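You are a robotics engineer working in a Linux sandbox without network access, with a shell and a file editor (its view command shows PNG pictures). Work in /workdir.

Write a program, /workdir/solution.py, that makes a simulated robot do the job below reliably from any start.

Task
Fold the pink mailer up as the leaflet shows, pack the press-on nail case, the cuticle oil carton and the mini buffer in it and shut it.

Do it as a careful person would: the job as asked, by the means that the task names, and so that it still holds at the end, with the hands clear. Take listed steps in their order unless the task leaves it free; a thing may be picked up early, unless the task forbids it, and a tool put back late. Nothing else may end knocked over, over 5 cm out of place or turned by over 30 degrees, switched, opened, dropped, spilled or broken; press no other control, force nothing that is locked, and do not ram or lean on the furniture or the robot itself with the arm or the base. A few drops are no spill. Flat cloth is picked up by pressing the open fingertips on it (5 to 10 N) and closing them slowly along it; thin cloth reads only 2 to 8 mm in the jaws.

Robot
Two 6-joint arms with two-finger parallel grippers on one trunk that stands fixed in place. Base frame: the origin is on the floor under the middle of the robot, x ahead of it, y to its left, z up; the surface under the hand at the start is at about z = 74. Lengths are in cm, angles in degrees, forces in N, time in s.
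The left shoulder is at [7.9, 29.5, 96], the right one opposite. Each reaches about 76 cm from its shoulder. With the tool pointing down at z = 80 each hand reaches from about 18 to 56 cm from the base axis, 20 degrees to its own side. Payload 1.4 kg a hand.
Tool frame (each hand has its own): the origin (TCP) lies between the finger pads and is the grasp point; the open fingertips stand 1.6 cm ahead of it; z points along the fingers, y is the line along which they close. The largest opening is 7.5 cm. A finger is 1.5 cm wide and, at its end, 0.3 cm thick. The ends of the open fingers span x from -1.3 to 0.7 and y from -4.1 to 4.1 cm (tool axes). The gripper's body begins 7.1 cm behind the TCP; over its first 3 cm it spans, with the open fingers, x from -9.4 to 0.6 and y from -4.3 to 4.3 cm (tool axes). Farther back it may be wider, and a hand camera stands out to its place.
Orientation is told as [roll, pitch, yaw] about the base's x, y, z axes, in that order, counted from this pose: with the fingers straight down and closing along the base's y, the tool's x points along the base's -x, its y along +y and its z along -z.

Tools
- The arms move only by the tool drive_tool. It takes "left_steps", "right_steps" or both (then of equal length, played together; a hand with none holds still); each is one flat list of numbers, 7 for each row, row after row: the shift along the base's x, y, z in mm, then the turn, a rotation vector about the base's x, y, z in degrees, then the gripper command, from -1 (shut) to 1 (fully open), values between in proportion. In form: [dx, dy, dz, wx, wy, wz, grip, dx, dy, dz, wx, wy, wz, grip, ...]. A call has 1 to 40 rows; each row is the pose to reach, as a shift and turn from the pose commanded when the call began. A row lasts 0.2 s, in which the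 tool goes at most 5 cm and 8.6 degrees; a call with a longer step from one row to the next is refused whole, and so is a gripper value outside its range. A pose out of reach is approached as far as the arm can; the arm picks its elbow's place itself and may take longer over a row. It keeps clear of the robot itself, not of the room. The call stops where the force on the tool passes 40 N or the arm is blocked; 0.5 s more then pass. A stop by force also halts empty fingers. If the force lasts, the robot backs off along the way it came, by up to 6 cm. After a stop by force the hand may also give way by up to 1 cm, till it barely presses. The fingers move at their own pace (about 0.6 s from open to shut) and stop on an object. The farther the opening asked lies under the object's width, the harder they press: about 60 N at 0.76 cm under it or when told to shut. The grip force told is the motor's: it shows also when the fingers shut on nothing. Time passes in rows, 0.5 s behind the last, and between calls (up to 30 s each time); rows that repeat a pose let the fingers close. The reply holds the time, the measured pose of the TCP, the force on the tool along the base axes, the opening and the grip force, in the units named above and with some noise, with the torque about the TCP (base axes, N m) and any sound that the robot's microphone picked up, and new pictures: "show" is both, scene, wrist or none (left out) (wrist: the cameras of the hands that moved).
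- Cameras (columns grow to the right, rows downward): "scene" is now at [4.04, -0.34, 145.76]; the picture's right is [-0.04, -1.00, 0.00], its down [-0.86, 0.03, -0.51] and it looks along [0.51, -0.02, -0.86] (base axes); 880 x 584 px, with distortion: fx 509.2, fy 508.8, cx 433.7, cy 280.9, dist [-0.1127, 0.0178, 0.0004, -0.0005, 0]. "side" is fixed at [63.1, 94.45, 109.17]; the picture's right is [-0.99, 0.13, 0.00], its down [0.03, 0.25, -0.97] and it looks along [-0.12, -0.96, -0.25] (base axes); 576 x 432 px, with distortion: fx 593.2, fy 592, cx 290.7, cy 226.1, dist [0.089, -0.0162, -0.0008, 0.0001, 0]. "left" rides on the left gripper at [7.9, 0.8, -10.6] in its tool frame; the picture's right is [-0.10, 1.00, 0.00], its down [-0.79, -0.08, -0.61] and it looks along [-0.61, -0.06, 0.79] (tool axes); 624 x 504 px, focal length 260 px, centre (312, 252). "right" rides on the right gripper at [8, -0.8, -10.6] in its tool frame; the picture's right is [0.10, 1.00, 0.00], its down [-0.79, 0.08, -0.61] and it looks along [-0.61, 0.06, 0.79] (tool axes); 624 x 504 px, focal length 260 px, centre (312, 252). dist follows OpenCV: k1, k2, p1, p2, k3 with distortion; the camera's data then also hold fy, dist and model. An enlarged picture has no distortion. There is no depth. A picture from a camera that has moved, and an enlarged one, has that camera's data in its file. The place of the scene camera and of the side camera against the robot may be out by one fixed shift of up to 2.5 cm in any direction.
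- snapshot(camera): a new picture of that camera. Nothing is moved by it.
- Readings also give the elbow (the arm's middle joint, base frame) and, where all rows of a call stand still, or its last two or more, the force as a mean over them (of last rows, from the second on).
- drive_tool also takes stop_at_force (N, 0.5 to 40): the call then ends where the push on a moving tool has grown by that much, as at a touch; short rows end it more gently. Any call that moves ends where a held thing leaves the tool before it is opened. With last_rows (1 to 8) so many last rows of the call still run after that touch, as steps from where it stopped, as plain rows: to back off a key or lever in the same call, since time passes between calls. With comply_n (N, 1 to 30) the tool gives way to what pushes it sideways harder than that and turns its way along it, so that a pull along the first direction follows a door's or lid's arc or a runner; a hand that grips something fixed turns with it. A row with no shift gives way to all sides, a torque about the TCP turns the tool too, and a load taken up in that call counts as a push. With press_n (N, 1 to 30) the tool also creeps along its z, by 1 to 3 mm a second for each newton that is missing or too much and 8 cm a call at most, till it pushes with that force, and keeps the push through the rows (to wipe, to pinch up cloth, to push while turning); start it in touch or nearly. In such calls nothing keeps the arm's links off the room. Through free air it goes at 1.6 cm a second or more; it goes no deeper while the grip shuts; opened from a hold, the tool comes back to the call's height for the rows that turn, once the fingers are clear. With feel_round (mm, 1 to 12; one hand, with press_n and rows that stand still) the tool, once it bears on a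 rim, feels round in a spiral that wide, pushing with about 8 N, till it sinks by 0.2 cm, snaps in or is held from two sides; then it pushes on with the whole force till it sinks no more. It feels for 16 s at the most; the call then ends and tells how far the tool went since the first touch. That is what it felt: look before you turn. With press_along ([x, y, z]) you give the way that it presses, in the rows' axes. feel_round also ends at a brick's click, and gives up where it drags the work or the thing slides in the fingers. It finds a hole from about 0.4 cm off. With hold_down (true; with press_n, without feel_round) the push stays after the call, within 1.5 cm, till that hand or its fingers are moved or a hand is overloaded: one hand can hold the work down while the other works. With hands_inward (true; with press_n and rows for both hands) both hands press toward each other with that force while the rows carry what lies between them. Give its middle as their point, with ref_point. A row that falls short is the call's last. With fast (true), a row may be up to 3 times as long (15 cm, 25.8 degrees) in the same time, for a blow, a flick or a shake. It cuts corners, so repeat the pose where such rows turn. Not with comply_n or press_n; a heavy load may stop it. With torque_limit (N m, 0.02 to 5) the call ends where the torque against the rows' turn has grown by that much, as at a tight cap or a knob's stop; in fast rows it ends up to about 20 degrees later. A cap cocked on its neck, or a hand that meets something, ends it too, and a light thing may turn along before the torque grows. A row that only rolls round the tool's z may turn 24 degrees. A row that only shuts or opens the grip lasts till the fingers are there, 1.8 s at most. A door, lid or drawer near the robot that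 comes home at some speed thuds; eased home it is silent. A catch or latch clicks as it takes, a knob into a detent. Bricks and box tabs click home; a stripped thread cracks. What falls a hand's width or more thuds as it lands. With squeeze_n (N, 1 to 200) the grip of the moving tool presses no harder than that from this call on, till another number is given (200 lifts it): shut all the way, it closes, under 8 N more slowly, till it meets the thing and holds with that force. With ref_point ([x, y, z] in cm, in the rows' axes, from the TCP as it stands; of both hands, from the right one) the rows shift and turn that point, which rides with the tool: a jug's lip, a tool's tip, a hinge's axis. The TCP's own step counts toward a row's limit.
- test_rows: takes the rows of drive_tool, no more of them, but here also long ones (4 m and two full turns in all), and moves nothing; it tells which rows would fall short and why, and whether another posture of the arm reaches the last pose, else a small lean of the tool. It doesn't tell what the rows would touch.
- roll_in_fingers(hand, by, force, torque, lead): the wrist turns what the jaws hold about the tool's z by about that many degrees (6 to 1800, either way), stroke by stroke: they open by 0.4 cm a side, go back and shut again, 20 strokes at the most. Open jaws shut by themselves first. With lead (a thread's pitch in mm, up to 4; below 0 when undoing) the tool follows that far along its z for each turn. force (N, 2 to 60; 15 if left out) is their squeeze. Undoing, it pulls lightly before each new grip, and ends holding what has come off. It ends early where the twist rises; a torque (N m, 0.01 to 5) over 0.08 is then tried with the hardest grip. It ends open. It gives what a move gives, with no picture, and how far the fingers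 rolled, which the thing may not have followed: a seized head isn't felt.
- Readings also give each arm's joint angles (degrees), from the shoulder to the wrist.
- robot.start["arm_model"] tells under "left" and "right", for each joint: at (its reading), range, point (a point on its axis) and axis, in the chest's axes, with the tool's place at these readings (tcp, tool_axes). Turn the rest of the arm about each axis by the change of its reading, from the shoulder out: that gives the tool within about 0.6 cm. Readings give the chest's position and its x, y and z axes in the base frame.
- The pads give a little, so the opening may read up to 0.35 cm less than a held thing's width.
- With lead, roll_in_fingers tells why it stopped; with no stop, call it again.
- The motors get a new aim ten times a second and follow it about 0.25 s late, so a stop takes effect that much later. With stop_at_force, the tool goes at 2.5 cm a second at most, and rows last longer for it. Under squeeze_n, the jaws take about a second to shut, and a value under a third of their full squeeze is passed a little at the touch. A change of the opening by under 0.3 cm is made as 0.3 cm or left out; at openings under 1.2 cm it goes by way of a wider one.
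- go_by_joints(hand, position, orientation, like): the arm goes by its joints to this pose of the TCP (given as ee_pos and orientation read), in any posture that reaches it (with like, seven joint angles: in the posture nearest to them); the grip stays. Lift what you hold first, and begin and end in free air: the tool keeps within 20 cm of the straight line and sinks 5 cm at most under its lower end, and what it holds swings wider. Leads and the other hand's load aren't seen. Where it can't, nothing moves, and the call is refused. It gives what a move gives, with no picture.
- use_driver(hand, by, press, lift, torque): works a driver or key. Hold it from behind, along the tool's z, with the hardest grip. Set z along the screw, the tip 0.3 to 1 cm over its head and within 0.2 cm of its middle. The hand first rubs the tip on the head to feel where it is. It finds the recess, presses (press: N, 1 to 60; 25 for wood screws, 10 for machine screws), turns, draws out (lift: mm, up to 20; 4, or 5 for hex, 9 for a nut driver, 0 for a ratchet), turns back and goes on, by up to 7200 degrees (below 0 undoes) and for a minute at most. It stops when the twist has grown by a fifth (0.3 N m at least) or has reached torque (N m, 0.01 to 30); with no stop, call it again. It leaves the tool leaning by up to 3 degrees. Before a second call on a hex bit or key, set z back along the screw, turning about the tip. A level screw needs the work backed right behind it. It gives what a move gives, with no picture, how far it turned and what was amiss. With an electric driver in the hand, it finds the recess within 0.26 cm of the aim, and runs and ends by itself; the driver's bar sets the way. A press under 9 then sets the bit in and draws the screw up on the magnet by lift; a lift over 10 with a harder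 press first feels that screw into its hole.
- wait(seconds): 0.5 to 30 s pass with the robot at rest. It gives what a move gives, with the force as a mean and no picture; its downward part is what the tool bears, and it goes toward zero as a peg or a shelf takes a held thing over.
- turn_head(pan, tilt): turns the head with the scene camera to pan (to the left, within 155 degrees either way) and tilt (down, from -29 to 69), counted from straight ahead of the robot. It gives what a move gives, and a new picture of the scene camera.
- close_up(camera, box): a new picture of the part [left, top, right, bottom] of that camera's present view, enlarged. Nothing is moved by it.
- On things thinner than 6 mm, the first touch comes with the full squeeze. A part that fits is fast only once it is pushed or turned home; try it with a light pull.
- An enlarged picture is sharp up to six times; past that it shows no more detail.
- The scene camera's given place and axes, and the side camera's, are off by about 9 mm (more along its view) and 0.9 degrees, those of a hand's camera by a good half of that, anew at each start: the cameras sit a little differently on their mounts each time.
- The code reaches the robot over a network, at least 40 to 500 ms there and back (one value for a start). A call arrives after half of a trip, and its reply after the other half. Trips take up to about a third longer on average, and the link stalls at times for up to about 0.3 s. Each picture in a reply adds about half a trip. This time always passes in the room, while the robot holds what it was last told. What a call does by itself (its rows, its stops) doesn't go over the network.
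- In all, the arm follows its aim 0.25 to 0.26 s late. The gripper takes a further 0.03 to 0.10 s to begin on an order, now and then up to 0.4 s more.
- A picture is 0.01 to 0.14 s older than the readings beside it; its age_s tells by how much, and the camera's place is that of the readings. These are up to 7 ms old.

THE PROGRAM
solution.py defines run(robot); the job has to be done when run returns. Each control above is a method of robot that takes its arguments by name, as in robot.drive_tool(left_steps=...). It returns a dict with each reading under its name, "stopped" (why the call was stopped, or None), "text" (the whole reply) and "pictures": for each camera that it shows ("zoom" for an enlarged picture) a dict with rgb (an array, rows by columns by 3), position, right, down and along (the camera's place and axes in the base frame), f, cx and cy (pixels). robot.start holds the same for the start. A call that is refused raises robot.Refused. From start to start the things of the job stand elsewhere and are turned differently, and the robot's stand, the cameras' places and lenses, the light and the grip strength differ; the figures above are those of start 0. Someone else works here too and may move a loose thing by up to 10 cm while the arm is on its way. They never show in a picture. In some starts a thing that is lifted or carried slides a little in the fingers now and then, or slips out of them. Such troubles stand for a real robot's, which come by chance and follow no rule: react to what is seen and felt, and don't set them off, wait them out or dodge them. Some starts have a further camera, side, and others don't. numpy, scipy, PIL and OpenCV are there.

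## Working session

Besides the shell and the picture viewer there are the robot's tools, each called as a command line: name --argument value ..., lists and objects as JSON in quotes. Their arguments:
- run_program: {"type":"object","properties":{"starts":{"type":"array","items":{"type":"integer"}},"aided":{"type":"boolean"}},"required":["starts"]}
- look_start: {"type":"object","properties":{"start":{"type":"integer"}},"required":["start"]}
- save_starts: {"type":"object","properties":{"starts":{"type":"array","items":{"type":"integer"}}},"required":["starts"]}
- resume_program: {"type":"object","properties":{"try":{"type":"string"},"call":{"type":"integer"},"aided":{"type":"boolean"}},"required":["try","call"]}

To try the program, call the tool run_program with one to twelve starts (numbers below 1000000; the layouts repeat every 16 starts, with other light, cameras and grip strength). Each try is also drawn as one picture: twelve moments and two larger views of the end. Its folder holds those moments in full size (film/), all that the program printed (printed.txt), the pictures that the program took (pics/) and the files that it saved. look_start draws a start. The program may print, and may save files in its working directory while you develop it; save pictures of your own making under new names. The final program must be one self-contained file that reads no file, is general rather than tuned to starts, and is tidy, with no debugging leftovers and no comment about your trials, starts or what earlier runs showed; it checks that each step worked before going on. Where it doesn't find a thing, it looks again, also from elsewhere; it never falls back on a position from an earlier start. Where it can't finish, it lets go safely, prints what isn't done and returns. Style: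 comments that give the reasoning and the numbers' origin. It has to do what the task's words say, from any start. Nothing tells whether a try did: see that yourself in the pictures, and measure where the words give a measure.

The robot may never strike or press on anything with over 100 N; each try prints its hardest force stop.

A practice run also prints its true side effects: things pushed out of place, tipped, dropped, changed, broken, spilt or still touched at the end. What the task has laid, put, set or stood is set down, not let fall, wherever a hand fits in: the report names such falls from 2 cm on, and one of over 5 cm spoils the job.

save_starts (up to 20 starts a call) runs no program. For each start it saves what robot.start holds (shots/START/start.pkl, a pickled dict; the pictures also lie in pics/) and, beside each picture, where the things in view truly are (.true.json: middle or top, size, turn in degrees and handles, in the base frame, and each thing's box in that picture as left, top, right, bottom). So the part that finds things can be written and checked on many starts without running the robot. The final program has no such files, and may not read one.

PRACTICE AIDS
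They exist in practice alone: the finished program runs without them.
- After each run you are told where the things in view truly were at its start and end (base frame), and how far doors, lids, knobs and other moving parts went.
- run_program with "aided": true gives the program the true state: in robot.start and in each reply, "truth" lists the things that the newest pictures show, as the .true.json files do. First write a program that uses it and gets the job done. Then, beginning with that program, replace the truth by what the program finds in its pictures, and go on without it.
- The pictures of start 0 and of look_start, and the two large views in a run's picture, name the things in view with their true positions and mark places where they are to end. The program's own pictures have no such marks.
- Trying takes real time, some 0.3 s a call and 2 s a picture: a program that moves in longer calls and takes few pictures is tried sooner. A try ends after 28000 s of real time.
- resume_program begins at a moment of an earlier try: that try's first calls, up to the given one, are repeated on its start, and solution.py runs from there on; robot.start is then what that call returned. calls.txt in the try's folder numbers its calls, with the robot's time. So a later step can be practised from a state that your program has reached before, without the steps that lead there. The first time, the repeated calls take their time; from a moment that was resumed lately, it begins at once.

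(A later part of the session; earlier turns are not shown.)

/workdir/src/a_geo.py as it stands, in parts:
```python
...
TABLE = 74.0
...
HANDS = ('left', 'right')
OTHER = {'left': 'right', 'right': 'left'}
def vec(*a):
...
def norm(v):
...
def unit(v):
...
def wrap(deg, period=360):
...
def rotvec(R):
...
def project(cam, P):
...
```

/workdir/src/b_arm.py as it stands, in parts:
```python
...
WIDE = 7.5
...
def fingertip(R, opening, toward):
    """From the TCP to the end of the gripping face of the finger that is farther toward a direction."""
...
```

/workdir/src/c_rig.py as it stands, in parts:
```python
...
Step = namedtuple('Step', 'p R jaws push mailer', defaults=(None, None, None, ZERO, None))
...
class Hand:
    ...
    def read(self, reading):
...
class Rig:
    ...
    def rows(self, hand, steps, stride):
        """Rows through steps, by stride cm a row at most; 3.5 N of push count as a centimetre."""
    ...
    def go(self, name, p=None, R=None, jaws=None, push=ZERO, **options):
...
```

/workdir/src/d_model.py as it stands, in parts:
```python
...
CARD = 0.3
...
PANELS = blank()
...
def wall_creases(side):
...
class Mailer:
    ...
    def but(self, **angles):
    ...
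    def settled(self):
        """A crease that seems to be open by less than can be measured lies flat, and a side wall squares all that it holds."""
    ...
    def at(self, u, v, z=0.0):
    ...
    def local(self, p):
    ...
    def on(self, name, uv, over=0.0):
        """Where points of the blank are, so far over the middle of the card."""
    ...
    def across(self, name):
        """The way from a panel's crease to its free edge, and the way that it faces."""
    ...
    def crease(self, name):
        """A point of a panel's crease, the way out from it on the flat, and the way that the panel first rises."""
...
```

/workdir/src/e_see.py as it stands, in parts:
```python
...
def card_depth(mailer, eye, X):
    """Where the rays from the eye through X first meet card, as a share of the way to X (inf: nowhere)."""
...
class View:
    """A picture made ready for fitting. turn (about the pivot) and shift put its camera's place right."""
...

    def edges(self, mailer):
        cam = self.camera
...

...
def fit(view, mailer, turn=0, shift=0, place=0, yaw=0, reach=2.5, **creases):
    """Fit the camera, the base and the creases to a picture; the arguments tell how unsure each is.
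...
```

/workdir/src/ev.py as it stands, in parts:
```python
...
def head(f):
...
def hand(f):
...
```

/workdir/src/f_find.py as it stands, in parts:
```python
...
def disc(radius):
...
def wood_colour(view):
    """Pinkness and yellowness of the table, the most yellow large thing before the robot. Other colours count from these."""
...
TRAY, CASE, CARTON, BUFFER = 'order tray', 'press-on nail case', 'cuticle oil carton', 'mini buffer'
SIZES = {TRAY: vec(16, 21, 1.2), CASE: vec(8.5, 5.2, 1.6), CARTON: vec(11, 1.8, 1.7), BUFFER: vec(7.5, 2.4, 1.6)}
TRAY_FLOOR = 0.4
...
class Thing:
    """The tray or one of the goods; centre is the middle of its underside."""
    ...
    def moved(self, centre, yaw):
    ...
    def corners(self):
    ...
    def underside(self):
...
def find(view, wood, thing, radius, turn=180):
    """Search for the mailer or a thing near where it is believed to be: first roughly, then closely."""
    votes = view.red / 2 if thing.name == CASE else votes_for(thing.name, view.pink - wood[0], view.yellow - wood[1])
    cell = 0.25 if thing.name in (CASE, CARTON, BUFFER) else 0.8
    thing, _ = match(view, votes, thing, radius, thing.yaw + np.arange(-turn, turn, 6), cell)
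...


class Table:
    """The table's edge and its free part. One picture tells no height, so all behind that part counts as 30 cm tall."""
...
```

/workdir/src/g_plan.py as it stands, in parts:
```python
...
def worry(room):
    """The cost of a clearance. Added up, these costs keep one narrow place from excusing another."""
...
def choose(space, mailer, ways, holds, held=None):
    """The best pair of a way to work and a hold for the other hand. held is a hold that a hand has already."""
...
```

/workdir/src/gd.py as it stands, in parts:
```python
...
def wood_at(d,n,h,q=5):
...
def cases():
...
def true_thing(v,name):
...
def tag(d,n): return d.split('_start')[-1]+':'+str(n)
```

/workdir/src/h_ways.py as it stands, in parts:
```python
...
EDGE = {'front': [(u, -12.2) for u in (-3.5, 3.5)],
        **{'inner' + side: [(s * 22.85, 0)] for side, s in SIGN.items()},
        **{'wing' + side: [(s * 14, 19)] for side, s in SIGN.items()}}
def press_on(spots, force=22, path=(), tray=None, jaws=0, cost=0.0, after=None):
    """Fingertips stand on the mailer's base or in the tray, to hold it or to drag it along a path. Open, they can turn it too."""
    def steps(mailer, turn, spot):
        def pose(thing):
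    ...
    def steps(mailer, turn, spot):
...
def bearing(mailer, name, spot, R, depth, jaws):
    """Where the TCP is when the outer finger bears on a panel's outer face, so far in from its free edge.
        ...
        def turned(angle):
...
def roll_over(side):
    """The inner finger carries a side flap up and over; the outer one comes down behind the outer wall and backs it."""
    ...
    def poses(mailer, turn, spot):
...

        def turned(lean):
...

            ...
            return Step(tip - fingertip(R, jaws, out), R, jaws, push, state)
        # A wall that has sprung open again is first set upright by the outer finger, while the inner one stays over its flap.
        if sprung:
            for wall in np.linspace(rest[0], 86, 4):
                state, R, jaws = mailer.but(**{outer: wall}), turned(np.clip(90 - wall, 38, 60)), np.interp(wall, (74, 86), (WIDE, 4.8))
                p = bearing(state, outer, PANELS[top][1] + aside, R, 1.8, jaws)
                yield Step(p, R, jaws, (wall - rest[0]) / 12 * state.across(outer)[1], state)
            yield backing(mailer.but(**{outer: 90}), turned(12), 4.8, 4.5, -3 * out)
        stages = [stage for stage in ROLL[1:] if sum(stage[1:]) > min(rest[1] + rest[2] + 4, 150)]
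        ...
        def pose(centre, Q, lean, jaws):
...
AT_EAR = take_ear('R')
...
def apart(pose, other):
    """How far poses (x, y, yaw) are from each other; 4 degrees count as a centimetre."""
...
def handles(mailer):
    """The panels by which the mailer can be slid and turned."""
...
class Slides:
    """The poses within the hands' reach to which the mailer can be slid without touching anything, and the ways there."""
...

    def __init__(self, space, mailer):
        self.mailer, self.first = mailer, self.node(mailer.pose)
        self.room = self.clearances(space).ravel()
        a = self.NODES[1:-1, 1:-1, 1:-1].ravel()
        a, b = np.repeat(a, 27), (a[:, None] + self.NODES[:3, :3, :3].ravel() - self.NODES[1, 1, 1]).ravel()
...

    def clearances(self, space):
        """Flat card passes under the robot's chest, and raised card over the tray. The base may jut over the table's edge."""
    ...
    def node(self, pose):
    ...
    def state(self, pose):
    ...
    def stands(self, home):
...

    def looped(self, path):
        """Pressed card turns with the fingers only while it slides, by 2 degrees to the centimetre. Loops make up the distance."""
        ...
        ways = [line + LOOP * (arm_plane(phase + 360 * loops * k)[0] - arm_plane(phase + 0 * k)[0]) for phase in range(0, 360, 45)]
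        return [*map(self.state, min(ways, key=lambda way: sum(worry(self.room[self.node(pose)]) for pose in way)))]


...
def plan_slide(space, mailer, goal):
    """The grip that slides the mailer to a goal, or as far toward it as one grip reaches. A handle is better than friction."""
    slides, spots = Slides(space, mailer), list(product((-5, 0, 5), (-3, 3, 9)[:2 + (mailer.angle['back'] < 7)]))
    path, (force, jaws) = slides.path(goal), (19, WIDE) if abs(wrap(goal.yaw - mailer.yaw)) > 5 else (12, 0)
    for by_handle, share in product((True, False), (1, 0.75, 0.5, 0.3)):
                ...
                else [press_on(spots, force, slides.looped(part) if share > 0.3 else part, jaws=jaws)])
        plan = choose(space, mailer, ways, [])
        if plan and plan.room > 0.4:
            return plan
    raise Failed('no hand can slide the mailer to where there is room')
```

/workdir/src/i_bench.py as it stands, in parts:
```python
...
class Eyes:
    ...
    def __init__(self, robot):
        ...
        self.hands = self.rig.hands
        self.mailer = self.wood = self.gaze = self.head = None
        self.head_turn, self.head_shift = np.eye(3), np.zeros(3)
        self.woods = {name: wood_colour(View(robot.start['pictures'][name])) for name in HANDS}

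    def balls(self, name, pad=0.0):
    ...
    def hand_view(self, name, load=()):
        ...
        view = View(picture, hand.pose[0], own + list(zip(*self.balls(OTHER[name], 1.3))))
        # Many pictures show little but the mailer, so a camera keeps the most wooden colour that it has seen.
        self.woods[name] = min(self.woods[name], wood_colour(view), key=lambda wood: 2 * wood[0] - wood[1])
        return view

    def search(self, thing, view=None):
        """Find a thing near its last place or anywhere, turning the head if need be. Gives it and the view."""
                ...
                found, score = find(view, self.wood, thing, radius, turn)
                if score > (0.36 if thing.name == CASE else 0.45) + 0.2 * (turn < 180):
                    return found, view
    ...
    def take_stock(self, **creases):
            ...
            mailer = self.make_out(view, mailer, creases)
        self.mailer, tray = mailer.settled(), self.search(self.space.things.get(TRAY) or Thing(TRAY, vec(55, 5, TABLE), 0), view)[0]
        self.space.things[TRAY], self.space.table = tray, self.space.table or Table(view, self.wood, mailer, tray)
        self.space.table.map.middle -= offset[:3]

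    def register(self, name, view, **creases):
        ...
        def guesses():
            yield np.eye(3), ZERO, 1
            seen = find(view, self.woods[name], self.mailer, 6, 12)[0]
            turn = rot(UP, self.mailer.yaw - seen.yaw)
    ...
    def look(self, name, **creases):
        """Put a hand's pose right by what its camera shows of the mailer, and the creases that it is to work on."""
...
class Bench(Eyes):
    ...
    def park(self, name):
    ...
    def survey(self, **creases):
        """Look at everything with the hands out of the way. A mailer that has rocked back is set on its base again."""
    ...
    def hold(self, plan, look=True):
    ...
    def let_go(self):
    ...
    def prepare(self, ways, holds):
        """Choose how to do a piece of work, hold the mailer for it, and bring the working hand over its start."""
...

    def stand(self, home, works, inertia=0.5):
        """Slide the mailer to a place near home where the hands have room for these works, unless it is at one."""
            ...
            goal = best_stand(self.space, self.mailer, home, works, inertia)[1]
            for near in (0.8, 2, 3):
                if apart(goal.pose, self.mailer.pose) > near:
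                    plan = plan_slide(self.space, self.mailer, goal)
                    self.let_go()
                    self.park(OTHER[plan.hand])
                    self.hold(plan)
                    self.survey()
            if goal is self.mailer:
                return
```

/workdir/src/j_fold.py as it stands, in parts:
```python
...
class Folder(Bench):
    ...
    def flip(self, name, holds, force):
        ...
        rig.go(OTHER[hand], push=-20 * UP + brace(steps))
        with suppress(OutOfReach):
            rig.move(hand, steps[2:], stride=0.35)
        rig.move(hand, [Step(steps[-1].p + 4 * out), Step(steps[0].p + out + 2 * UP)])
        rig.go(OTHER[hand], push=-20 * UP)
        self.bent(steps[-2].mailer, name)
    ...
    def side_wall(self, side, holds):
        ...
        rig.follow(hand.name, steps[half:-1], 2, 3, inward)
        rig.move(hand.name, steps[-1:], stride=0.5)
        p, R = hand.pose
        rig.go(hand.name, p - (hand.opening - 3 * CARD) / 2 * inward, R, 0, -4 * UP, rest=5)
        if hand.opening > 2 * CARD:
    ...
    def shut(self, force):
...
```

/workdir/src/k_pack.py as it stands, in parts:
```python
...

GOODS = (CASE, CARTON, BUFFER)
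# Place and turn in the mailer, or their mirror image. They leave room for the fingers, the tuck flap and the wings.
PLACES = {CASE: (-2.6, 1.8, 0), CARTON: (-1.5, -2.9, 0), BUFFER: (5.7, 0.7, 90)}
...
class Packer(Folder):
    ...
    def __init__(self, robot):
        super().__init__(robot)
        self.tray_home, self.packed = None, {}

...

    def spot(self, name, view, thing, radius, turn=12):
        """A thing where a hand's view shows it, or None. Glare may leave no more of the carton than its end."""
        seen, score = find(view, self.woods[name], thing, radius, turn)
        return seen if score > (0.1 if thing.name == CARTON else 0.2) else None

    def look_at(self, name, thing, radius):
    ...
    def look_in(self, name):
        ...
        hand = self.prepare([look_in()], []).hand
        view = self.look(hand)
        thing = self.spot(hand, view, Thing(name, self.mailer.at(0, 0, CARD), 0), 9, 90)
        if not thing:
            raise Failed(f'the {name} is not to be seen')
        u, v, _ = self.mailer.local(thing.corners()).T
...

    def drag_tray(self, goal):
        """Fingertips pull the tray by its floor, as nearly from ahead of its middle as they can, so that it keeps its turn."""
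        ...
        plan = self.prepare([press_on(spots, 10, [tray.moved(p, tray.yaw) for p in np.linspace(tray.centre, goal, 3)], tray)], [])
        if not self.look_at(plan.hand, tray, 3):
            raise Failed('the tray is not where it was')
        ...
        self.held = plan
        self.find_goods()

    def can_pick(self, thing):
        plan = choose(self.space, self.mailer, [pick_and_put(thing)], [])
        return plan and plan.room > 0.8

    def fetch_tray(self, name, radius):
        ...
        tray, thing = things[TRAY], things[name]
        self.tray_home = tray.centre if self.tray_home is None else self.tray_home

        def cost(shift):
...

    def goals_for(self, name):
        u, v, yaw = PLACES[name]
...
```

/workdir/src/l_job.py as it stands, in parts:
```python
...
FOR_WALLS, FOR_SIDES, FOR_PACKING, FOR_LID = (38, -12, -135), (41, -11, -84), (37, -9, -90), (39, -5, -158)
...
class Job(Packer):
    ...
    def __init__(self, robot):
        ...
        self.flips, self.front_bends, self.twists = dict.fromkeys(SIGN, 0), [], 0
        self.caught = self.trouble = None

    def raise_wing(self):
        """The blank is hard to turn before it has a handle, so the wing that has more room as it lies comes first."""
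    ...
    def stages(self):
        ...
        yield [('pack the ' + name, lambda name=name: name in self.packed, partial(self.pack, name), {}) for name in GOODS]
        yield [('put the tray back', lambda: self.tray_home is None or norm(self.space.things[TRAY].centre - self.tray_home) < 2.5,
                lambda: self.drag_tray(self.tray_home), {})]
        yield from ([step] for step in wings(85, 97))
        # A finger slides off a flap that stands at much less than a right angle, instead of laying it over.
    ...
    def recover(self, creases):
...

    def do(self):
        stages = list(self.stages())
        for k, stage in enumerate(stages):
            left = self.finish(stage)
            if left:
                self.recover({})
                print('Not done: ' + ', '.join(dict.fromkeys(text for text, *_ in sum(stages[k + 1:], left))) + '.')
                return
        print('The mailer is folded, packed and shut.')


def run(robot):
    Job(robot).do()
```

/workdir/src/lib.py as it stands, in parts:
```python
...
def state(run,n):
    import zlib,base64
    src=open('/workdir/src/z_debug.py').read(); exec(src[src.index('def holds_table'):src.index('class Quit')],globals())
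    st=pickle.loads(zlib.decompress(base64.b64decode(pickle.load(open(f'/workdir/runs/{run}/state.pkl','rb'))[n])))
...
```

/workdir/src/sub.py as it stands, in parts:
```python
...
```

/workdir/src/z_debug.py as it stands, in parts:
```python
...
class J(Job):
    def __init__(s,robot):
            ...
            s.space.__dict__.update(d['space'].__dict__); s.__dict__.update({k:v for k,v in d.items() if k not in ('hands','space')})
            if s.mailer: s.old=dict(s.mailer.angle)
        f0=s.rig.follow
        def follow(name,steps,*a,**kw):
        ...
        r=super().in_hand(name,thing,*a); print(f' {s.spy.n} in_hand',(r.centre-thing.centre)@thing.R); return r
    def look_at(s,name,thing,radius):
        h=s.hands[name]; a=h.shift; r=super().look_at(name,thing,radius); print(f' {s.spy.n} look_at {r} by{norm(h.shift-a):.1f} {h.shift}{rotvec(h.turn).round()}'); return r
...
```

View /workdir/v/m.png

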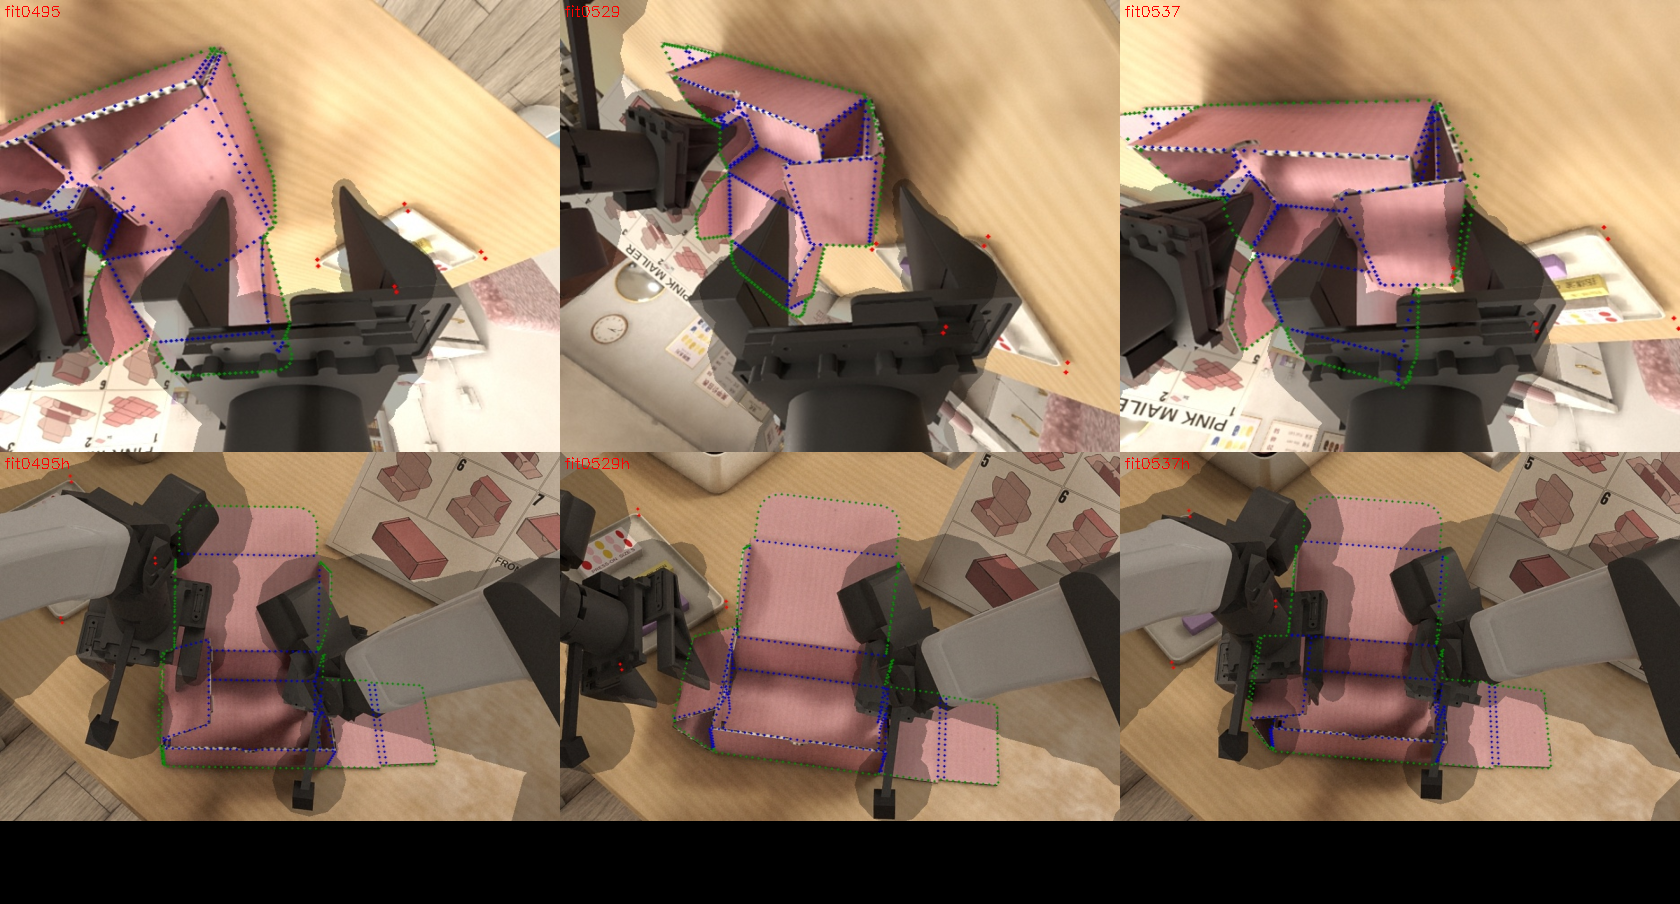

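```bash
cd /workdir; cp -r src src_bak_134; cd src; cat > e1.py <<'E'
from sub import *
# robust reference colour
sub('i_bench.py',"""        self.woods = {name: wood_colour(View(robot.start['pictures'][name])) for name in HANDS}
""","""        self.woods = {name: [wood_colour(View(robot.start['pictures'][name]))] for name in HANDS}
""")
sub('i_bench.py',"""        # Many pictures show little but the mailer, so a camera keeps the most wooden colour that it has seen.
        self.woods[name] = min(self.woods[name], wood_colour(view), key=lambda wood: 2 * wood[0] - wood[1])
        return view
""","""        self.woods[name].append(wood_colour(view))
        return view

    def wood_for(self, name):
        \"\"\"Many of a hand's pictures show little of the table, so the colour is taken from the most wooden fifth of them.\"\"\"
        return sorted(self.woods[name], key=lambda wood: 2 * wood[0] - wood[1])[len(self.woods[name]) // 5]
""")
sub('i_bench.py',"find(view, self.woods[name], self.mailer, 6, 12)","find(view, self.wood_for(name), self.mailer, 6, 12)")
sub('k_pack.py',"""        seen, score = find(view, self.woods[name], thing, radius, turn)
        return seen if score > (0.1 if thing.name == CARTON else 0.2) else None
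""","""        seen, score = find(view, self.wood_for(name), thing, radius, turn)
        return seen if score > (0.06 if thing.name == CARTON else 0.25) + 0.1 * norm(seen.centre - thing.centre) / radius else None
""")
sub('k_pack.py',"""        view = self.look(hand)
        thing = self.spot(""","""        view = self.look(hand)
        view.keep_to(vec([self.mailer.at(u, v, 6.3) for u, v in product((-9, 9), (-5.7, 5.7))]))
        view.pink -= 0.15  # the light from the card tints all that lies in it
        thing = self.spot(""")
sub('e_see.py',"""    def edges(self, mailer):""","""    def keep_to(self, window):
        \"\"\"Paint over all that is not seen through a window, in the colour that prevails there.\"\"\"
        seen = cv2.fillConvexPoly(0 * self.blind, cv2.convexHull(np.int32(project(self.camera, window))), 1) > self.blind
        for image in (self.pink, self.yellow, self.red, self.blind):
            image[~seen] = np.median(image[seen]) if seen.any() else 0

    def edges(self, mailer):""")
sub('z_debug.py',"            if s.mailer: s.old=dict(s.mailer.angle)","            if s.mailer: s.old=dict(s.mailer.angle)\n            s.woods={h:w if np.ndim(w)==2 else [w] for h,w in s.woods.items()}")
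E
python3 e1.py; cat > t.py <<'E'
from gd import *
def one(c):
    d,n,h,kind,name=c; v=view('',f'{d}/view{n:04d}{h}.pkl'); out=[]
    w=v.wood if h=='h' else wood_at(d,n,h)
    if kind=='look_in':
        M,_=fit(v,v.M,turn=2.5,shift=.7,reach=2.5)
        v.keep_to(vec([M.at(a, b, 6.3) for a, b in product((-9, 9), (-5.7, 5.7))])); v.pink-=.15
        for name in GOODS:
            t=true_thing(v,name); inside=v.T.gap('base',t.centre)<2
            f,s=find(v,w,Thing(name,v.M.at(0,0,CARD),0),9,90); out.append((kind,name,inside,s,norm(f.centre-t.centre),tag(d,n)))
    if kind=='head' and n%2:
        for name in GOODS:
            v=view('',f'{d}/view{n:04d}{h}.pkl'); t=true_thing(v,name)
            m=cv2.dilate(cv2.fillConvexPoly(0*v.blind,cv2.convexHull(np.int32(project(v.camera,t.corners()))),1),disc(6))>0
            for im in (v.pink,v.yellow,v.red): im[m]=np.median(im[(cv2.dilate(np.uint8(m),disc(3))>0)&~m])
            f,s=find(v,w,Thing(name,vec(57,12,TABLE+.4),0),42,90 if name!=CASE else 180); out.append((kind,name,False,s,norm(f.centre-t.centre),tag(d,n)+str(f.centre[:2].round())))
    return out
C=list(cases()); print(len(C))
with Pool(2) as P: R=sum(P.map(one,C),[])
for kind in ('look_at','look_in','head'):
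    for name in (TRAY,*GOODS):
        r=[x for x in R if x[:2]==(kind,name)]
        if not r: continue
        good=sorted([x for x in r if x[4]<1.5],key=lambda x:x[3]); bad=sorted([x for x in r if x[4]>=1.5],key=lambda x:-x[3])
        print(kind,name.split()[-1],len(good),'low:',*[f'{x[3]:.2f}@{x[5]}' for x in good[:5]],'med %.2f'%np.median([x[3] for x in good]or 0),'\n    false',len(bad),*[f'{x[3]:.2f}@{x[5]}' for x in bad if not x[2]][:5],'missed',[(x[5],f'{x[3]:.2f} {x[4]:.1f}') for x in bad if x[2]])
E
time python3 t.py
```

```text
503
look_in case 73 low: 0.39@45:647 0.40@45:619 0.41@45:588 0.48@48:607 0.54@28:539 med 0.66 
    false 7 0.18@56:527 0.17@56:571 0.14@56:562 missed [('52:569', '0.65 1.7'), ('52:539', '0.63 1.7'), ('27:615', '0.42 6.5'), ('48:697', '0.23 3.4')]
look_in carton 53 low: 0.60@58:625 0.61@38:562 0.62@42:664 0.63@58:653 0.64@34:530 med 0.78 
    false 27 0.19@18:432 0.19@62:569 0.19@35:583 0.19@27:544 0.18@56:527 missed []
look_in buffer 25 low: 0.62@32:691 0.78@45:647 0.80@52:610 0.81@59:663 0.83@38:562 med 0.86 
    false 55 0.18@35:583 0.18@18:432 0.18@52:569 0.17@62:569 0.17@27:544 missed []
head case 0 low: med 0.00 
    false 84 0.29@16:713[ 37. -10.] 0.26@57:455[94. 20.] 0.25@58:629[34. -6.] 0.25@47:725[ 38. -13.] 0.25@51:547[83. 20.] missed []
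head carton 0 low: med 0.00 
    false 84 0.30@57:485[80. 42.] 0.29@57:455[79. 41.] 0.28@34:503[81. 48.] 0.28@25:503[76. 41.] 0.27@35:587[73. 42.] missed []
head buffer 0 low: med 0.00 
    false 84 0.21@34:473[19. 49.] 0.21@63:637[19. 49.] 0.21@34:503[19. 49.] 0.21@63:601[19. 49.] 0.21@63:533[19. 49.] missed []
real	0m26.023s
user	0m49.568s
sys	0m1.240s
```

```bash
cd /workdir/src; cat > t.py <<'E'
from gd import *
import glob as _g
for d in W:
    first=None; rows={}
    for f in sorted(_g.glob(d+'/view*h.pkl')):
        c=pickle.load(open(f,'rb'))['cam']
        if 'dist' in c and np.any(c['dist']):
            A=np.array([c[k] for k in('right','down','along')]).T
            if first is None: first=A
            Q=A@first.T; key=tuple(np.int32(rotvec(Q)[1:].round(-1)))
            if key!=(0,0): rows.setdefault(key,(f,Q))
    for key,(f,Q) in rows.items():
        v=view('',f); out=[]
        for mode in range(3):
            w=view('',f)
            if mode>0: w.turn=Q@v.turn@Q.T
            if mode>1: w.shift=Q@v.shift
            M,s=find(w,v.wood,v.M,8,12); M,_=fit(w,M,place=1,yaw=3); out.append((M.centre-v.T.centre)[:2].round(1))
        print(tag(d,f[-9:-5]),vec(key),v.shift.round(1),rotvec(v.turn).round(1),*out)
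E
python3 t.py
```

```text
16:0932 [  0. -20.] [-0.6 -2.3  0.6] [-0.1  0.2  0. ] [ 3.1 36.3] [ 3.1 36.3] [ 3.1 36.4]
56:0482 [  0. -20.] [1.6 2.3 0. ] [ 0.3 -0.3  0. ] [-0.9  0.3] [-0.8  0.1] [-0.1 -0.7]
56:0483 [ 0. 20.] [1.6 2.3 0. ] [ 0.3 -0.3  0. ] [ 0.9 -0. ] [0.7 0.1] [-0.4  0.6]
56:0492 [-20.   0.] [1.6 2.3 0. ] [ 0.3 -0.3  0. ] [ 0.2 -0.1] [ 0.2 -0.1] [ 0.3 -0.1]
56:0511 [ 0. 30.] [1.6 2.3 0. ] [ 0.3 -0.3  0. ] [ 1. -0.] [0.7 0.2] [-0.4  0.6]
56:0538 [-10.   0.] [1.6 2.3 0. ] [ 0.3 -0.3  0. ] [ 0.2 -0.1] [ 0.2 -0.1] [ 0.3 -0.1]
60:0735 [  0. -20.] [ 0.8 -1.3  0.3] [-0.5 -0.4  0. ] [-12.7 -70.9] [-12.6 -70.8] [-12.6 -70.6]
60:0736 [ 0. 20.] [ 0.8 -1.3  0.3] [-0.5 -0.4  0. ] [-12.6 -70.8] [-12.6 -70.8] [-12.6 -70.8]
```

```bash
cd /workdir/src; cat > e1.py <<'E'
from sub import *
sub('k_pack.py',"GOODS = (CASE, CARTON, BUFFER)\n","")
sub('f_find.py',"SIZES = {TRAY","GOODS = (CASE, CARTON, BUFFER)\nSIZES = {TRAY")
sub('f_find.py',"thing.name in (CASE, CARTON, BUFFER)","thing.name in GOODS")
sub('i_bench.py',"(0.36 if thing.name == CASE else 0.45)","(0.35 if thing.name in GOODS else 0.45)")
sub('i_bench.py',"self.mailer = self.wood = self.gaze = self.head = None","self.mailer = self.tray_home = self.wood = self.gaze = self.head = None")
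sub('i_bench.py',"""        self.mailer, tray = mailer.settled(), self.search(self.space.things.get(TRAY) or Thing(TRAY, vec(55, 5, TABLE), 0), view)[0]
        self.space.things[TRAY], self.space.table = tray, self.space.table or Table(view, self.wood, mailer, tray)
        self.space.table.map.middle -= offset[:3]
""","""        self.mailer, tray = mailer.settled(), self.space.things.get(TRAY)
        if not tray or self.hidden(self.mailer) < 0.25:
            self.space.things[TRAY] = tray = self.search(tray or Thing(TRAY, vec(55, 5, TABLE), 0), view)[0]
        self.space.table, home = self.space.table or Table(view, self.wood, mailer, tray), self.tray_home or tray
        self.space.table.map.middle -= offset[:3]
        self.tray_home = home.moved(home.centre - offset[:3], home.yaw)

    def hidden(self, mailer):
        \"\"\"The share of the tray that the mailer hides from the head.\"\"\"
        return (card_depth(mailer, self.head['position'], self.space.things[TRAY].underside()) < 1).mean()
""")
sub('i_bench.py',"""            for near in (0.8, 2, 3):
                if apart(goal.pose, self.mailer.pose) > near:
                    plan = plan_slide(self.space, self.mailer, goal)
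                    self.let_go()
                    self.park(OTHER[plan.hand])
                    self.hold(plan)
                    self.survey()
            if goal is self.mailer:
                return
""","""            if goal is self.mailer:
                return
            self.slide_to(goal)
""")
sub('i_bench.py',"""    def stand(self, home""","""    def slide_to(self, goal):
        for near in (0.8, 2, 3):
            if apart(goal.pose, self.mailer.pose) > near:
                plan = plan_slide(self.space, self.mailer, goal)
                self.let_go()
                self.park(OTHER[plan.hand])
                self.hold(plan)
                self.survey()

    def stand(self, home""")
sub('h_ways.py',"""    def __init__(self, space, mailer):
        self.mailer, self.first = mailer, self.node(mailer.pose)
        self.room = self.clearances(space).ravel()
""","""    def __init__(self, space, mailer, shares=(1,)):
        \"\"\"If the fingers may slip, there has to be room too where the mailer makes only these shares of its turn.\"\"\"
        self.mailer, self.first = mailer, self.node(mailer.pose)
        room, k, now = self.clearances(space), self.NODES[0, 0], self.first % self.NODES.shape[2]
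        self.room = np.min([room[..., now + np.rint(share * (k - now)).astype(int)] for share in shares], 0).ravel()
""")
sub('h_ways.py',"""    slides, spots = Slides(space, mailer), list(product((-5, 0, 5), (-3, 3, 9)[:2 + (mailer.angle['back'] < 7)]))
""","""    slides = Slides(space, mailer, (1,) if handles(mailer) else (0.35, 0.7, 1))
    spots = list(product((-5, 0, 5), (-3, 3, 9)[:2 + (mailer.angle['back'] < 7)]))
""")
sub('k_pack.py',"self.tray_home, self.packed = None, {}","self.packed = {}")
cut('k_pack.py',"    def spot(","    def look_at(",'''    def uncover_tray(self):
        """Slide the mailer to where its lid hides less of the tray, and look again."""
        places = [self.mailer, *Slides(self.space, self.mailer).stands(FOR_PACKING)]
        goal = min(places, key=lambda state: self.hidden(state) + apart(state.pose, self.mailer.pose) / 150)
        if goal is not self.mailer:
            self.slide_to(goal)
            self.find_goods()

    def spot(self, name, view, thing, radius, turn=12):
        """A thing where a hand's view shows it, or None. Glare may leave little of the carton, which will do if that is in its place."""
        seen, score = find(view, self.wood_for(name), thing, radius, turn)
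        least = 0.06 if thing.name == CARTON and radius < 5 else 0.25
        return seen if score > least + 0.1 * norm(seen.centre - thing.centre) / radius else None

''')
cut('k_pack.py',"    def drag_tray(","        if not self.look_at(plan.hand, tray",'''    def drag_tray(self, goal, turn=0):
        """Fingertips pull the tray by its floor. Shut, they keep its turn by pulling from ahead of its middle; open, they can turn it."""
        tray = self.space.things[TRAY]
        spots, heading = vec(list(product((-5, -2.5, 0, 2.5, 5), np.arange(-8, 8.1, 4 / 3)))), (unit(goal - tray.centre) @ tray.R)[:2]
        askew = np.abs(spots @ (-heading[1], heading[0])) - 0.3 * spots @ heading

        def path(turn):
            return [tray.moved(tray.centre + k * (goal - tray.centre), tray.yaw + k * turn) for k in np.linspace(0, 1, 5)]
        best = np.argsort(askew)[:22]
        plan = self.prepare([press_on(spots[best], 10, path(0), tray, cost=askew[best] / 6 + 0.4 + abs(turn) / 20),
                             press_on(list(product((-2.5, 0, 2.5), (-4.5, -3, 0, 3, 4.5))), 10, path(turn), tray, WIDE)], [])
''')
sub('k_pack.py',"""        self.tray_home = tray.centre if self.tray_home is None else self.tray_home
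""","")
sub('k_pack.py',"""    def goals_for(""","""    def tray_error(self):
        \"\"\"The tray's place at the beginning, and the turn that would set it as it was then.\"\"\"
        return self.tray_home.centre, wrap(self.tray_home.yaw - self.space.things[TRAY].yaw, 180)

    def tray_is_home(self):
        return not self.tray_home or (norm(self.tray_home.centre - self.space.things[TRAY].centre) < 2.7 and abs(self.tray_error()[1]) < 24)

    def goals_for(""")
sub('k_pack.py',"""        self.find_goods()
        thing = self.space.things.get(name)
""","""        self.find_goods()
        if name not in self.space.things:
            self.uncover_tray()
        thing = self.space.things.get(name)
""")
sub('l_job.py',"""        yield [('put the tray back', lambda: self.tray_home is None or norm(self.space.things[TRAY].centre - self.tray_home) < 2.5,
                lambda: self.drag_tray(self.tray_home), {})]
""","""        yield self.tidying
""")
sub('l_job.py',"""        self.caught = self.trouble = None
""","""        self.caught = self.trouble = None
        self.tidying = [('put the tray back', self.tray_is_home, lambda: self.drag_tray(*self.tray_error()), {})]
""")
cut('l_job.py',"    def do(self):","def run(robot)",'''    def do(self):
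        """Each stage rests on those before it, but none on the tidying, which is also seen to at the very end."""
        stages = list(self.stages())
        for k, stage in enumerate(stages):
            left = self.finish(stage)
            if left and stage is not self.tidying:
                left += [step for later in stages[k + 1:] if later is not self.tidying for step in later]
                break
        left += self.finish(self.tidying)
        if left:
            self.recover({})
            print('Not done: ' + ', '.join(dict.fromkeys(text for text, *_ in left)) + '.')
        else:
            print('The mailer is folded, packed and shut.')


''')
sub('j_fold.py',"""        rig.move(hand.name, steps[-1:], stride=0.5)
        p, R = hand.pose
        rig.go(hand.name, p - (hand.opening""","""        with suppress(OutOfReach):
            rig.move(hand.name, steps[-1:], stride=0.5)  # the closing jaws make up for a small shortfall
        p, R = hand.pose
        rig.go(hand.name, p - (hand.opening""")
sub('z_debug.py',"            s.woods={","            if not isinstance(s.tray_home,Thing): s.tray_home=s.space.things[TRAY]\n            s.woods={")
E
python3 e1.py; cat > t.py <<'E'
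from lib import *
for run,n,g in (('134_start59',3,(31,-6,-130)),('125_start27',3,(31,-6,-130))):
    j=state(run,n); M=j.mailer; print(M.pose)
    for sh in ((1,),(.35,.7,1)):
        S=Slides(j.space,M,sh); P=S.path(S.state(vec(g))); print(sh,[(*s.pose.round(1).tolist(),round(float(S.room[S.node(s.pose)]),1)) for s in P]); print('   ',[round(float(S.room[S.node(s.pose)]),1) for s in S.looped(P)])
    S=Slides(j.space,M); print([round(float(S.room[S.node(vec(31,-4.5,y))]),1) for y in range(-160,-125,5)])
E
python3 t.py
```

```text
[  26.92   -9.41 -161.72]
(1,) [(26.9, -9.4, -161.7, 0.5), (27.6, -11.6, -150.0, 1.8), (26.5, -11.6, -140.0, 2.7), (28.0, -9.0, -131.2, 3.8), (31.0, -6.0, -130.0, 2.0)]
    [0.5, 0.0, 0.0, 0.5, 2.0, 1.4, 1.0, 2.1, 1.9, 1.0, 2.0]
(0.35, 0.7, 1) [(26.9, -9.4, -161.7, 0.5), (28.0, -11.6, -150.0, 1.8), (28.0, -12.0, -140.0, 1.8), (28.0, -11.6, -130.0, 1.8), (28.0, -9.0, -125.0, 0.9)]
    [0.5, 0.5, 0.0, -1.0, -1.5, -0.5, 0.5, 1.1, 1.1, 0.5, 1.8, 0.9, 0.5, -0.5, -1.0, 0.5, 0.5, 1.8, 1.8, 1.0, 0.9]
[-1.2, -1.2, -1.2, -1.2, -0.9, 0.7, 0.7]
[  27.94  -11.21 -161.31]
(1,) [(27.9, -11.2, -161.3, 1.5), (27.6, -12.0, -155.0, 2.3), (26.5, -13.5, -145.0, 3.5), (26.9, -12.0, -135.0, 3.5), (28.4, -9.0, -130.0, 4.3), (31.0, -6.0, -130.0, 1.4)]
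    [1.5, 0.5, 0.0, 0.7, 2.5, 2.7, 1.6, 3.4, 2.7, 2.4, 1.4]
(0.35, 0.7, 1) [(27.9, -11.2, -161.3, 1.5), (28.0, -12.0, -155.0, 1.6), (28.0, -13.5, -145.0, 2.3), (26.9, -13.5, -135.0, 2.8), (26.5, -13.5, -125.0, 2.8), (26.5, -12.0, -115.0, 2.5), (26.9, -9.0, -111.2, 1.4), (28.0, -6.0, -120.0, 1.2), (28.0, -4.5, -130.0, 0.5)]
    [1.5, 0.5, 0.0, 0.5, 2.1, 2.2, 1.8, 3.5, 0.7, 0.6, 0.5]
[-1.2, -1.2, -1.2, -1.1, 0.4, 0.9, 1.4]
```

```bash
cd /workdir/src; cp ../src_bak_134/h_ways.py .; cat > t.py <<'E'
from gd import *
for d in sorted(W,key=lambda d:int(d.split('start')[-1])%16):
    run=d.split('/')[-1]; L=open(d+'/log.txt').read().split('flip_up')[0]
    m=re.search(r'\n(\d+) SLIDE \[(.*?)\] \[(.*?)\]',L)
    if not m: continue
    g=vec([float(a) for a in m[3].split()]); j=state(run,int(m[1])); M=j.mailer
    S=Slides(j.space,M); P=S.path(S.state(g)); out=[]
    for share in (1,.75,.5,.3):
        part=P[:1+int(np.ceil(share*(len(P)-1)))]; part=S.looped(part) if share>.3 else part
        out.append('%.1f/%.1f'%tuple(min(S.room[S.node(vec(*s.pose[:2],M.yaw+k*(s.yaw-M.yaw)))] for s in part) for k in (1,.5)))
    print(int(d.split('start')[-1])%16,run[4:],M.pose.round(),g,L.count('SLIDE'),'room %.1f'%S.room[S.first],*out)
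E
python3 t.py | sed 's/  */ /g'
```

```text
0 start16 [ 42. -2. -126.] [ 34. -9. -130.] 3 room 1.4 1.4/1.4 1.4/1.4 1.4/1.4 1.4/1.4
0 start48 [ 42. -6. -126.] [ 34. -12. -130.] 3 room 0.5 0.5/0.5 0.5/0.5 0.5/0.5 0.5/0.5
1 start17 [ 33. -21. -157.] [ 25. -15. -180.] 4 room 1.8 1.5/0.5 1.5/0.5 1.8/1.8 1.8/1.8
1 start33 [ 32. -18. -159.] [ 28. -12. -140.] 2 room 1.8 1.2/1.4 1.8/1.8 1.8/1.8 1.8/1.8
1 start49 [ 29. -20. -158.] [ 28. -18. -130.] 3 room 1.6 1.2/1.3 1.6/1.6 1.6/1.6 1.6/1.6
2 start18 [ 47. -22. -70.] [ 34. -12. -80.] 2 room 2.9 1.9/1.4 2.9/2.9 2.9/2.9 2.9/2.9
2 start34 [ 46. -26. -71.] [ 34. -12. -80.] 1 room 3.0 2.5/2.0 3.0/3.0 3.0/3.0 3.0/3.0
3 start35 [ 39. -28. -127.] [ 37. -15. -130.] 2 room 8.6 1.3/1.3 5.3/4.3 8.3/7.3 8.6/8.6
3 start51 [ 38. -25. -128.] [ 37. -12. -130.] 3 room 9.3 1.2/1.2 5.2/4.2 8.2/7.2 9.3/9.3
4 start36 [ 37. -21. -82.] [ 31. -18. -80.] 2 room -0.1 -0.1/-0.1 -0.1/-0.1 -0.1/-0.1 -0.1/-0.1
4 start52 [ 39. -22. -83.] [ 28. -18. -90.] 2 room -0.1 -0.1/-0.1 -0.1/-0.1 -0.1/-0.1 -0.1/-0.1
5 start37 [ 34. -13. -106.] [ 28. -12. -100.] 2 room 2.8 2.8/2.8 2.8/2.8 2.8/2.8 2.8/2.8
5 start53 [ 32. -15. -105.] [ 28. -12. -100.] 1 room 2.6 2.6/2.6 2.6/2.6 2.6/2.6 2.6/2.6
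6 start22 [ 33. -25. -118.] [ 37. -12. -120.] 2 room 1.8 1.8/1.8 1.8/1.8 1.8/1.8 1.8/1.8
6 start38 [ 36. -25. -118.] [ 37. -12. -120.] 2 room 2.8 2.8/2.8 2.8/2.8 2.8/2.8 2.8/2.8
7 start39 [ 47. -20. -64.] [ 34. -18. -80.] 2 room 2.2 1.3/-0.0 2.2/1.3 2.2/2.2 2.2/2.2
8 start24 [ 31. -22. -107.] [ 28. -12. -100.] 3 room 1.1 1.1/1.1 1.1/1.1 1.1/1.1 1.1/1.1
8 start56 [ 28. -27. -107.] [ 28. -15. -110.] 2 room 1.1 1.1/1.1 1.1/1.1 1.1/1.1 1.1/1.1
9 start25 [ 49. -20. -88.] [ 37. -18. -90.] 1 room 6.0 3.0/3.0 5.9/5.9 5.9/5.9 5.9/5.9
9 start57 [ 48. -20. -88.] [ 37. -18. -90.] 2 room 5.6 3.3/3.3 5.2/5.2 5.2/5.2 5.2/5.2
10 start26 [ 25. -20. -150.] [ 31. -18. -140.] 4 room 3.5 1.4/1.1 1.4/1.1 3.5/2.8 3.5/2.8
10 start42 [ 26. -20. -150.] [ 31. -18. -140.] 2 room 2.5 2.5/2.1 2.5/2.1 2.5/2.5 2.5/2.5
10 start58 [ 27. -18. -150.] [ 31. -15. -140.] 2 room 2.8 2.5/2.5 2.5/2.5 2.8/2.8 2.8/2.8
11 start27 [ 28. -11. -161.] [ 31. -9. -130.] 3 room 1.5 0.7/-1.2 0.0/0.0 0.0/-0.5 1.5/1.5
11 start59 [ 27. -9. -162.] [ 31. -6. -130.] 3 room 0.5 0.0/-1.2 -1.0/-1.5 -1.1/-1.0 0.5/0.5
12 start28 [ 38. -5. -110.] [ 28. -12. -100.] 2 room 2.5 2.5/2.5 2.5/2.5 2.5/2.5 2.5/2.5
12 start44 [ 36. -10. -111.] [ 28. -12. -100.] 4 room 2.2 2.2/2.2 2.2/2.2 2.2/2.2 2.2/2.2
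12 start60 [ 37. -7. -111.] [ 28. -12. -100.] 2 room 2.5 2.5/2.5 2.5/2.5 2.5/2.5 2.5/2.5
15 start31 [ 35. -20. -160.] [ 25. -15. -180.] 2 room 0.7 0.7/0.5 0.7/0.7 0.7/0.7 0.7/0.7
15 start47 [ 34. -15. -159.] [ 31. -12. -140.] 2 room 0.7 0.7/0.7 0.7/0.7 0.7/0.7 0.7/0.7
15 start63 [ 37. -18. -161.] [ 37. -15. -160.] 1 room 0.7 0.7/0.7 0.7/0.7 0.7/0.7 0.7/0.7
```

```bash
cd /workdir/src; cat > e1.py <<'E'
from sub import *
sub('h_ways.py',"sum(worry(self.room[self.node(pose)]) for pose in way)))]","sum(worry(self.room_if_slipping(pose)) for pose in way)))]")
sub('h_ways.py',"""    def looped(self""","""    def room_if_slipping(self, pose):
        \"\"\"Under pressing fingers the card may make only half of its turn.\"\"\"
        return min(self.room[self.node(vec(*pose[:2], yaw))] for yaw in (pose[2], (pose[2] + self.POSES[self.first, 2]) / 2))

    def looped(self""")
sub('h_ways.py',"""        plan = choose(space, mailer, ways, [])
        if plan and plan.room > 0.4:
""","""        plan = (by_handle or share == 0.3 or slides.room_if_slipping(part[-1].pose) > -0.3) and choose(space, mailer, ways, [])
        if plan and plan.room > 0.4:
""")
sub('h_ways.py',"""        # A wall that has sprung open again is first set upright by the outer finger, while the inner one stays over its flap.
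        if sprung:
            for wall in np.linspace(rest[0], 86, 4):
                state, R, jaws = mailer.but(**{outer: wall}), turned(np.clip(90 - wall, 38, 60)), np.interp(wall, (74, 86), (WIDE, 4.8))
                p = bearing(state, outer, PANELS[top][1] + aside, R, 1.8, jaws)
                yield Step(p, R, jaws, (wall - rest[0]) / 12 * state.across(outer)[1], state)
""","""        # A wall that has sprung open again is first set upright by the outer finger, while the inner one lies on its flap.
        if sprung:
            for wall in np.linspace(rest[0], 86, 4):
                state, R = mailer.but(**{outer: wall}), turned(np.clip(100 - wall, 38, 60))
                p = bearing(state, outer, PANELS[top][1] + aside, R, 1.4, 5.2)
                yield Step(p, R, 5.2, (wall - rest[0]) / 12 * state.across(outer)[1], state)
""")
E
python3 e1.py; sed -n '/^def bearing/,/^def sweep_over/p' h_ways.py; cat > t.py <<'E'
from lib import *
for run,n in (('134_start60',521),('130_start37',343)):
    j=state(run,n); M=j.mailer
    if n==343: M=M.but(outerL=47,topL=55,innerL=50,**dict.fromkeys(EARS,90))
    print(M.pose,[M.angle[k] for k in wall_creases('L')])
    P=choose(j.space,M,[roll_over('L')],[AT_EAR]); print(P.room)
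    for s in P.steps(M):
        m=s.mailer; print(s.jaws.__round__(1),'outer tip',M.local(s.p+fingertip(s.R,s.jaws,-M.u))[::2],'inner tip',M.local(s.p+fingertip(s.R,s.jaws,M.u))[::2],'top',M.local(m.crease('innerL')[0])[::2],'edge',M.local(m.on('innerL',EDGE['innerL'][0]))[::2])
E
python3 t.py
```

```text
def bearing(mailer, name, spot, R, depth, jaws):
    """Where the TCP is when the outer finger bears on a panel's outer face, so far in from its free edge.

    While the panel is flatter than the finger, it is the edge that lies on the finger.
    """
    edge, out = mailer.on(name, spot, -CARD / 2), mailer.crease(name)[1]
    along, face = mailer.across(name)
    finger = -R[..., 2]
    return edge - np.where(dot(finger, face)[..., None] > 0, depth * finger, depth * along - corner_drop(R)) - fingertip(R, jaws, out)


def sweep_over(name, bend, length, rest, cost=0.0, rocked=False):
[ 45.27  -8.7  -98.72] [51.52722790126923, 49.99514874366929, 47.292156604099866]
1.5354115581964467
5.2 outer tip [-16.98   6.56] inner tip [-13.53  10.45] top [-13.6    5.77] edge [-8.44  8.89]
5.2 outer tip [-14.09   4.  ] inner tip [-10.64   7.89] top [-13.6    5.77] edge [-8.44  8.89]
5.2 outer tip [-12.99   4.  ] inner tip [-9.54  7.89] top [-13.6    5.77] edge [-8.44  8.89]
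5.2 outer tip [-12.18   4.57] inner tip [-8.08  7.77] top [-12.4    6.41] edge [-6.73  8.44]
5.2 outer tip [-11.27   4.95] inner tip [-7.18  8.16] top [-11.11   6.8 ] edge [-5.14  7.66]
5.2 outer tip [-10.31   5.15] inner tip [-6.21  8.35] top [-9.76  6.92] edge [-3.74  6.58]
4.8 outer tip [-9.97  4.65] inner tip [-5.27  5.65] top [-9.28  6.9 ] edge [-3.3   6.14]
5.8 outer tip [-11.67   4.03] inner tip [-5.85  4.03] top [-9.13  6.34] edge [-4.25  2.8 ]
3.3 outer tip [-10.32   2.54] inner tip [-7.    2.54] top [-9.13  6.34] edge [-6.21  1.07]
2.6 outer tip [-9.97  1.85] inner tip [-7.37  1.85] top [-9.12  6.45] edge [-9.12  0.42]
[ 39.65 -12.55 -77.27] [47.0, 55.0, 50.0]
1.3191902775257
5.2 outer tip [-17.46   6.05] inner tip [-14.33  10.2 ] top [-13.97   5.44] edge [-8.65  8.27]
5.2 outer tip [-14.37   3.72] inner tip [-11.24   7.88] top [-13.97   5.44] edge [-8.65  8.27]
5.2 outer tip [-13.27   3.72] inner tip [-10.14   7.88] top [-13.97   5.44] edge [-8.65  8.27]
5.2 outer tip [-12.4    4.44] inner tip [-8.42  7.78] top [-12.67   6.24] edge [-6.85  7.8 ]
5.2 outer tip [-11.4    4.91] inner tip [-7.3   8.12] top [-11.23   6.73] edge [-5.2   6.94]
5.2 outer tip [-10.31   5.15] inner tip [-6.21  8.35] top [-9.72  6.88] edge [-3.8   5.72]
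4.8 outer tip [-9.97  4.65] inner tip [-5.27  5.65] top [-9.25  6.85] edge [-3.42  5.29]
5.8 outer tip [-11.67   4.03] inner tip [-5.85  4.03] top [-9.13  6.34] edge [-4.25  2.8 ]
3.3 outer tip [-10.32   2.54] inner tip [-7.    2.54] top [-9.13  6.34] edge [-6.21  1.07]
2.6 outer tip [-9.97  1.85] inner tip [-7.37  1.85] top [-9.12  6.45] edge [-9.12  0.42]
```

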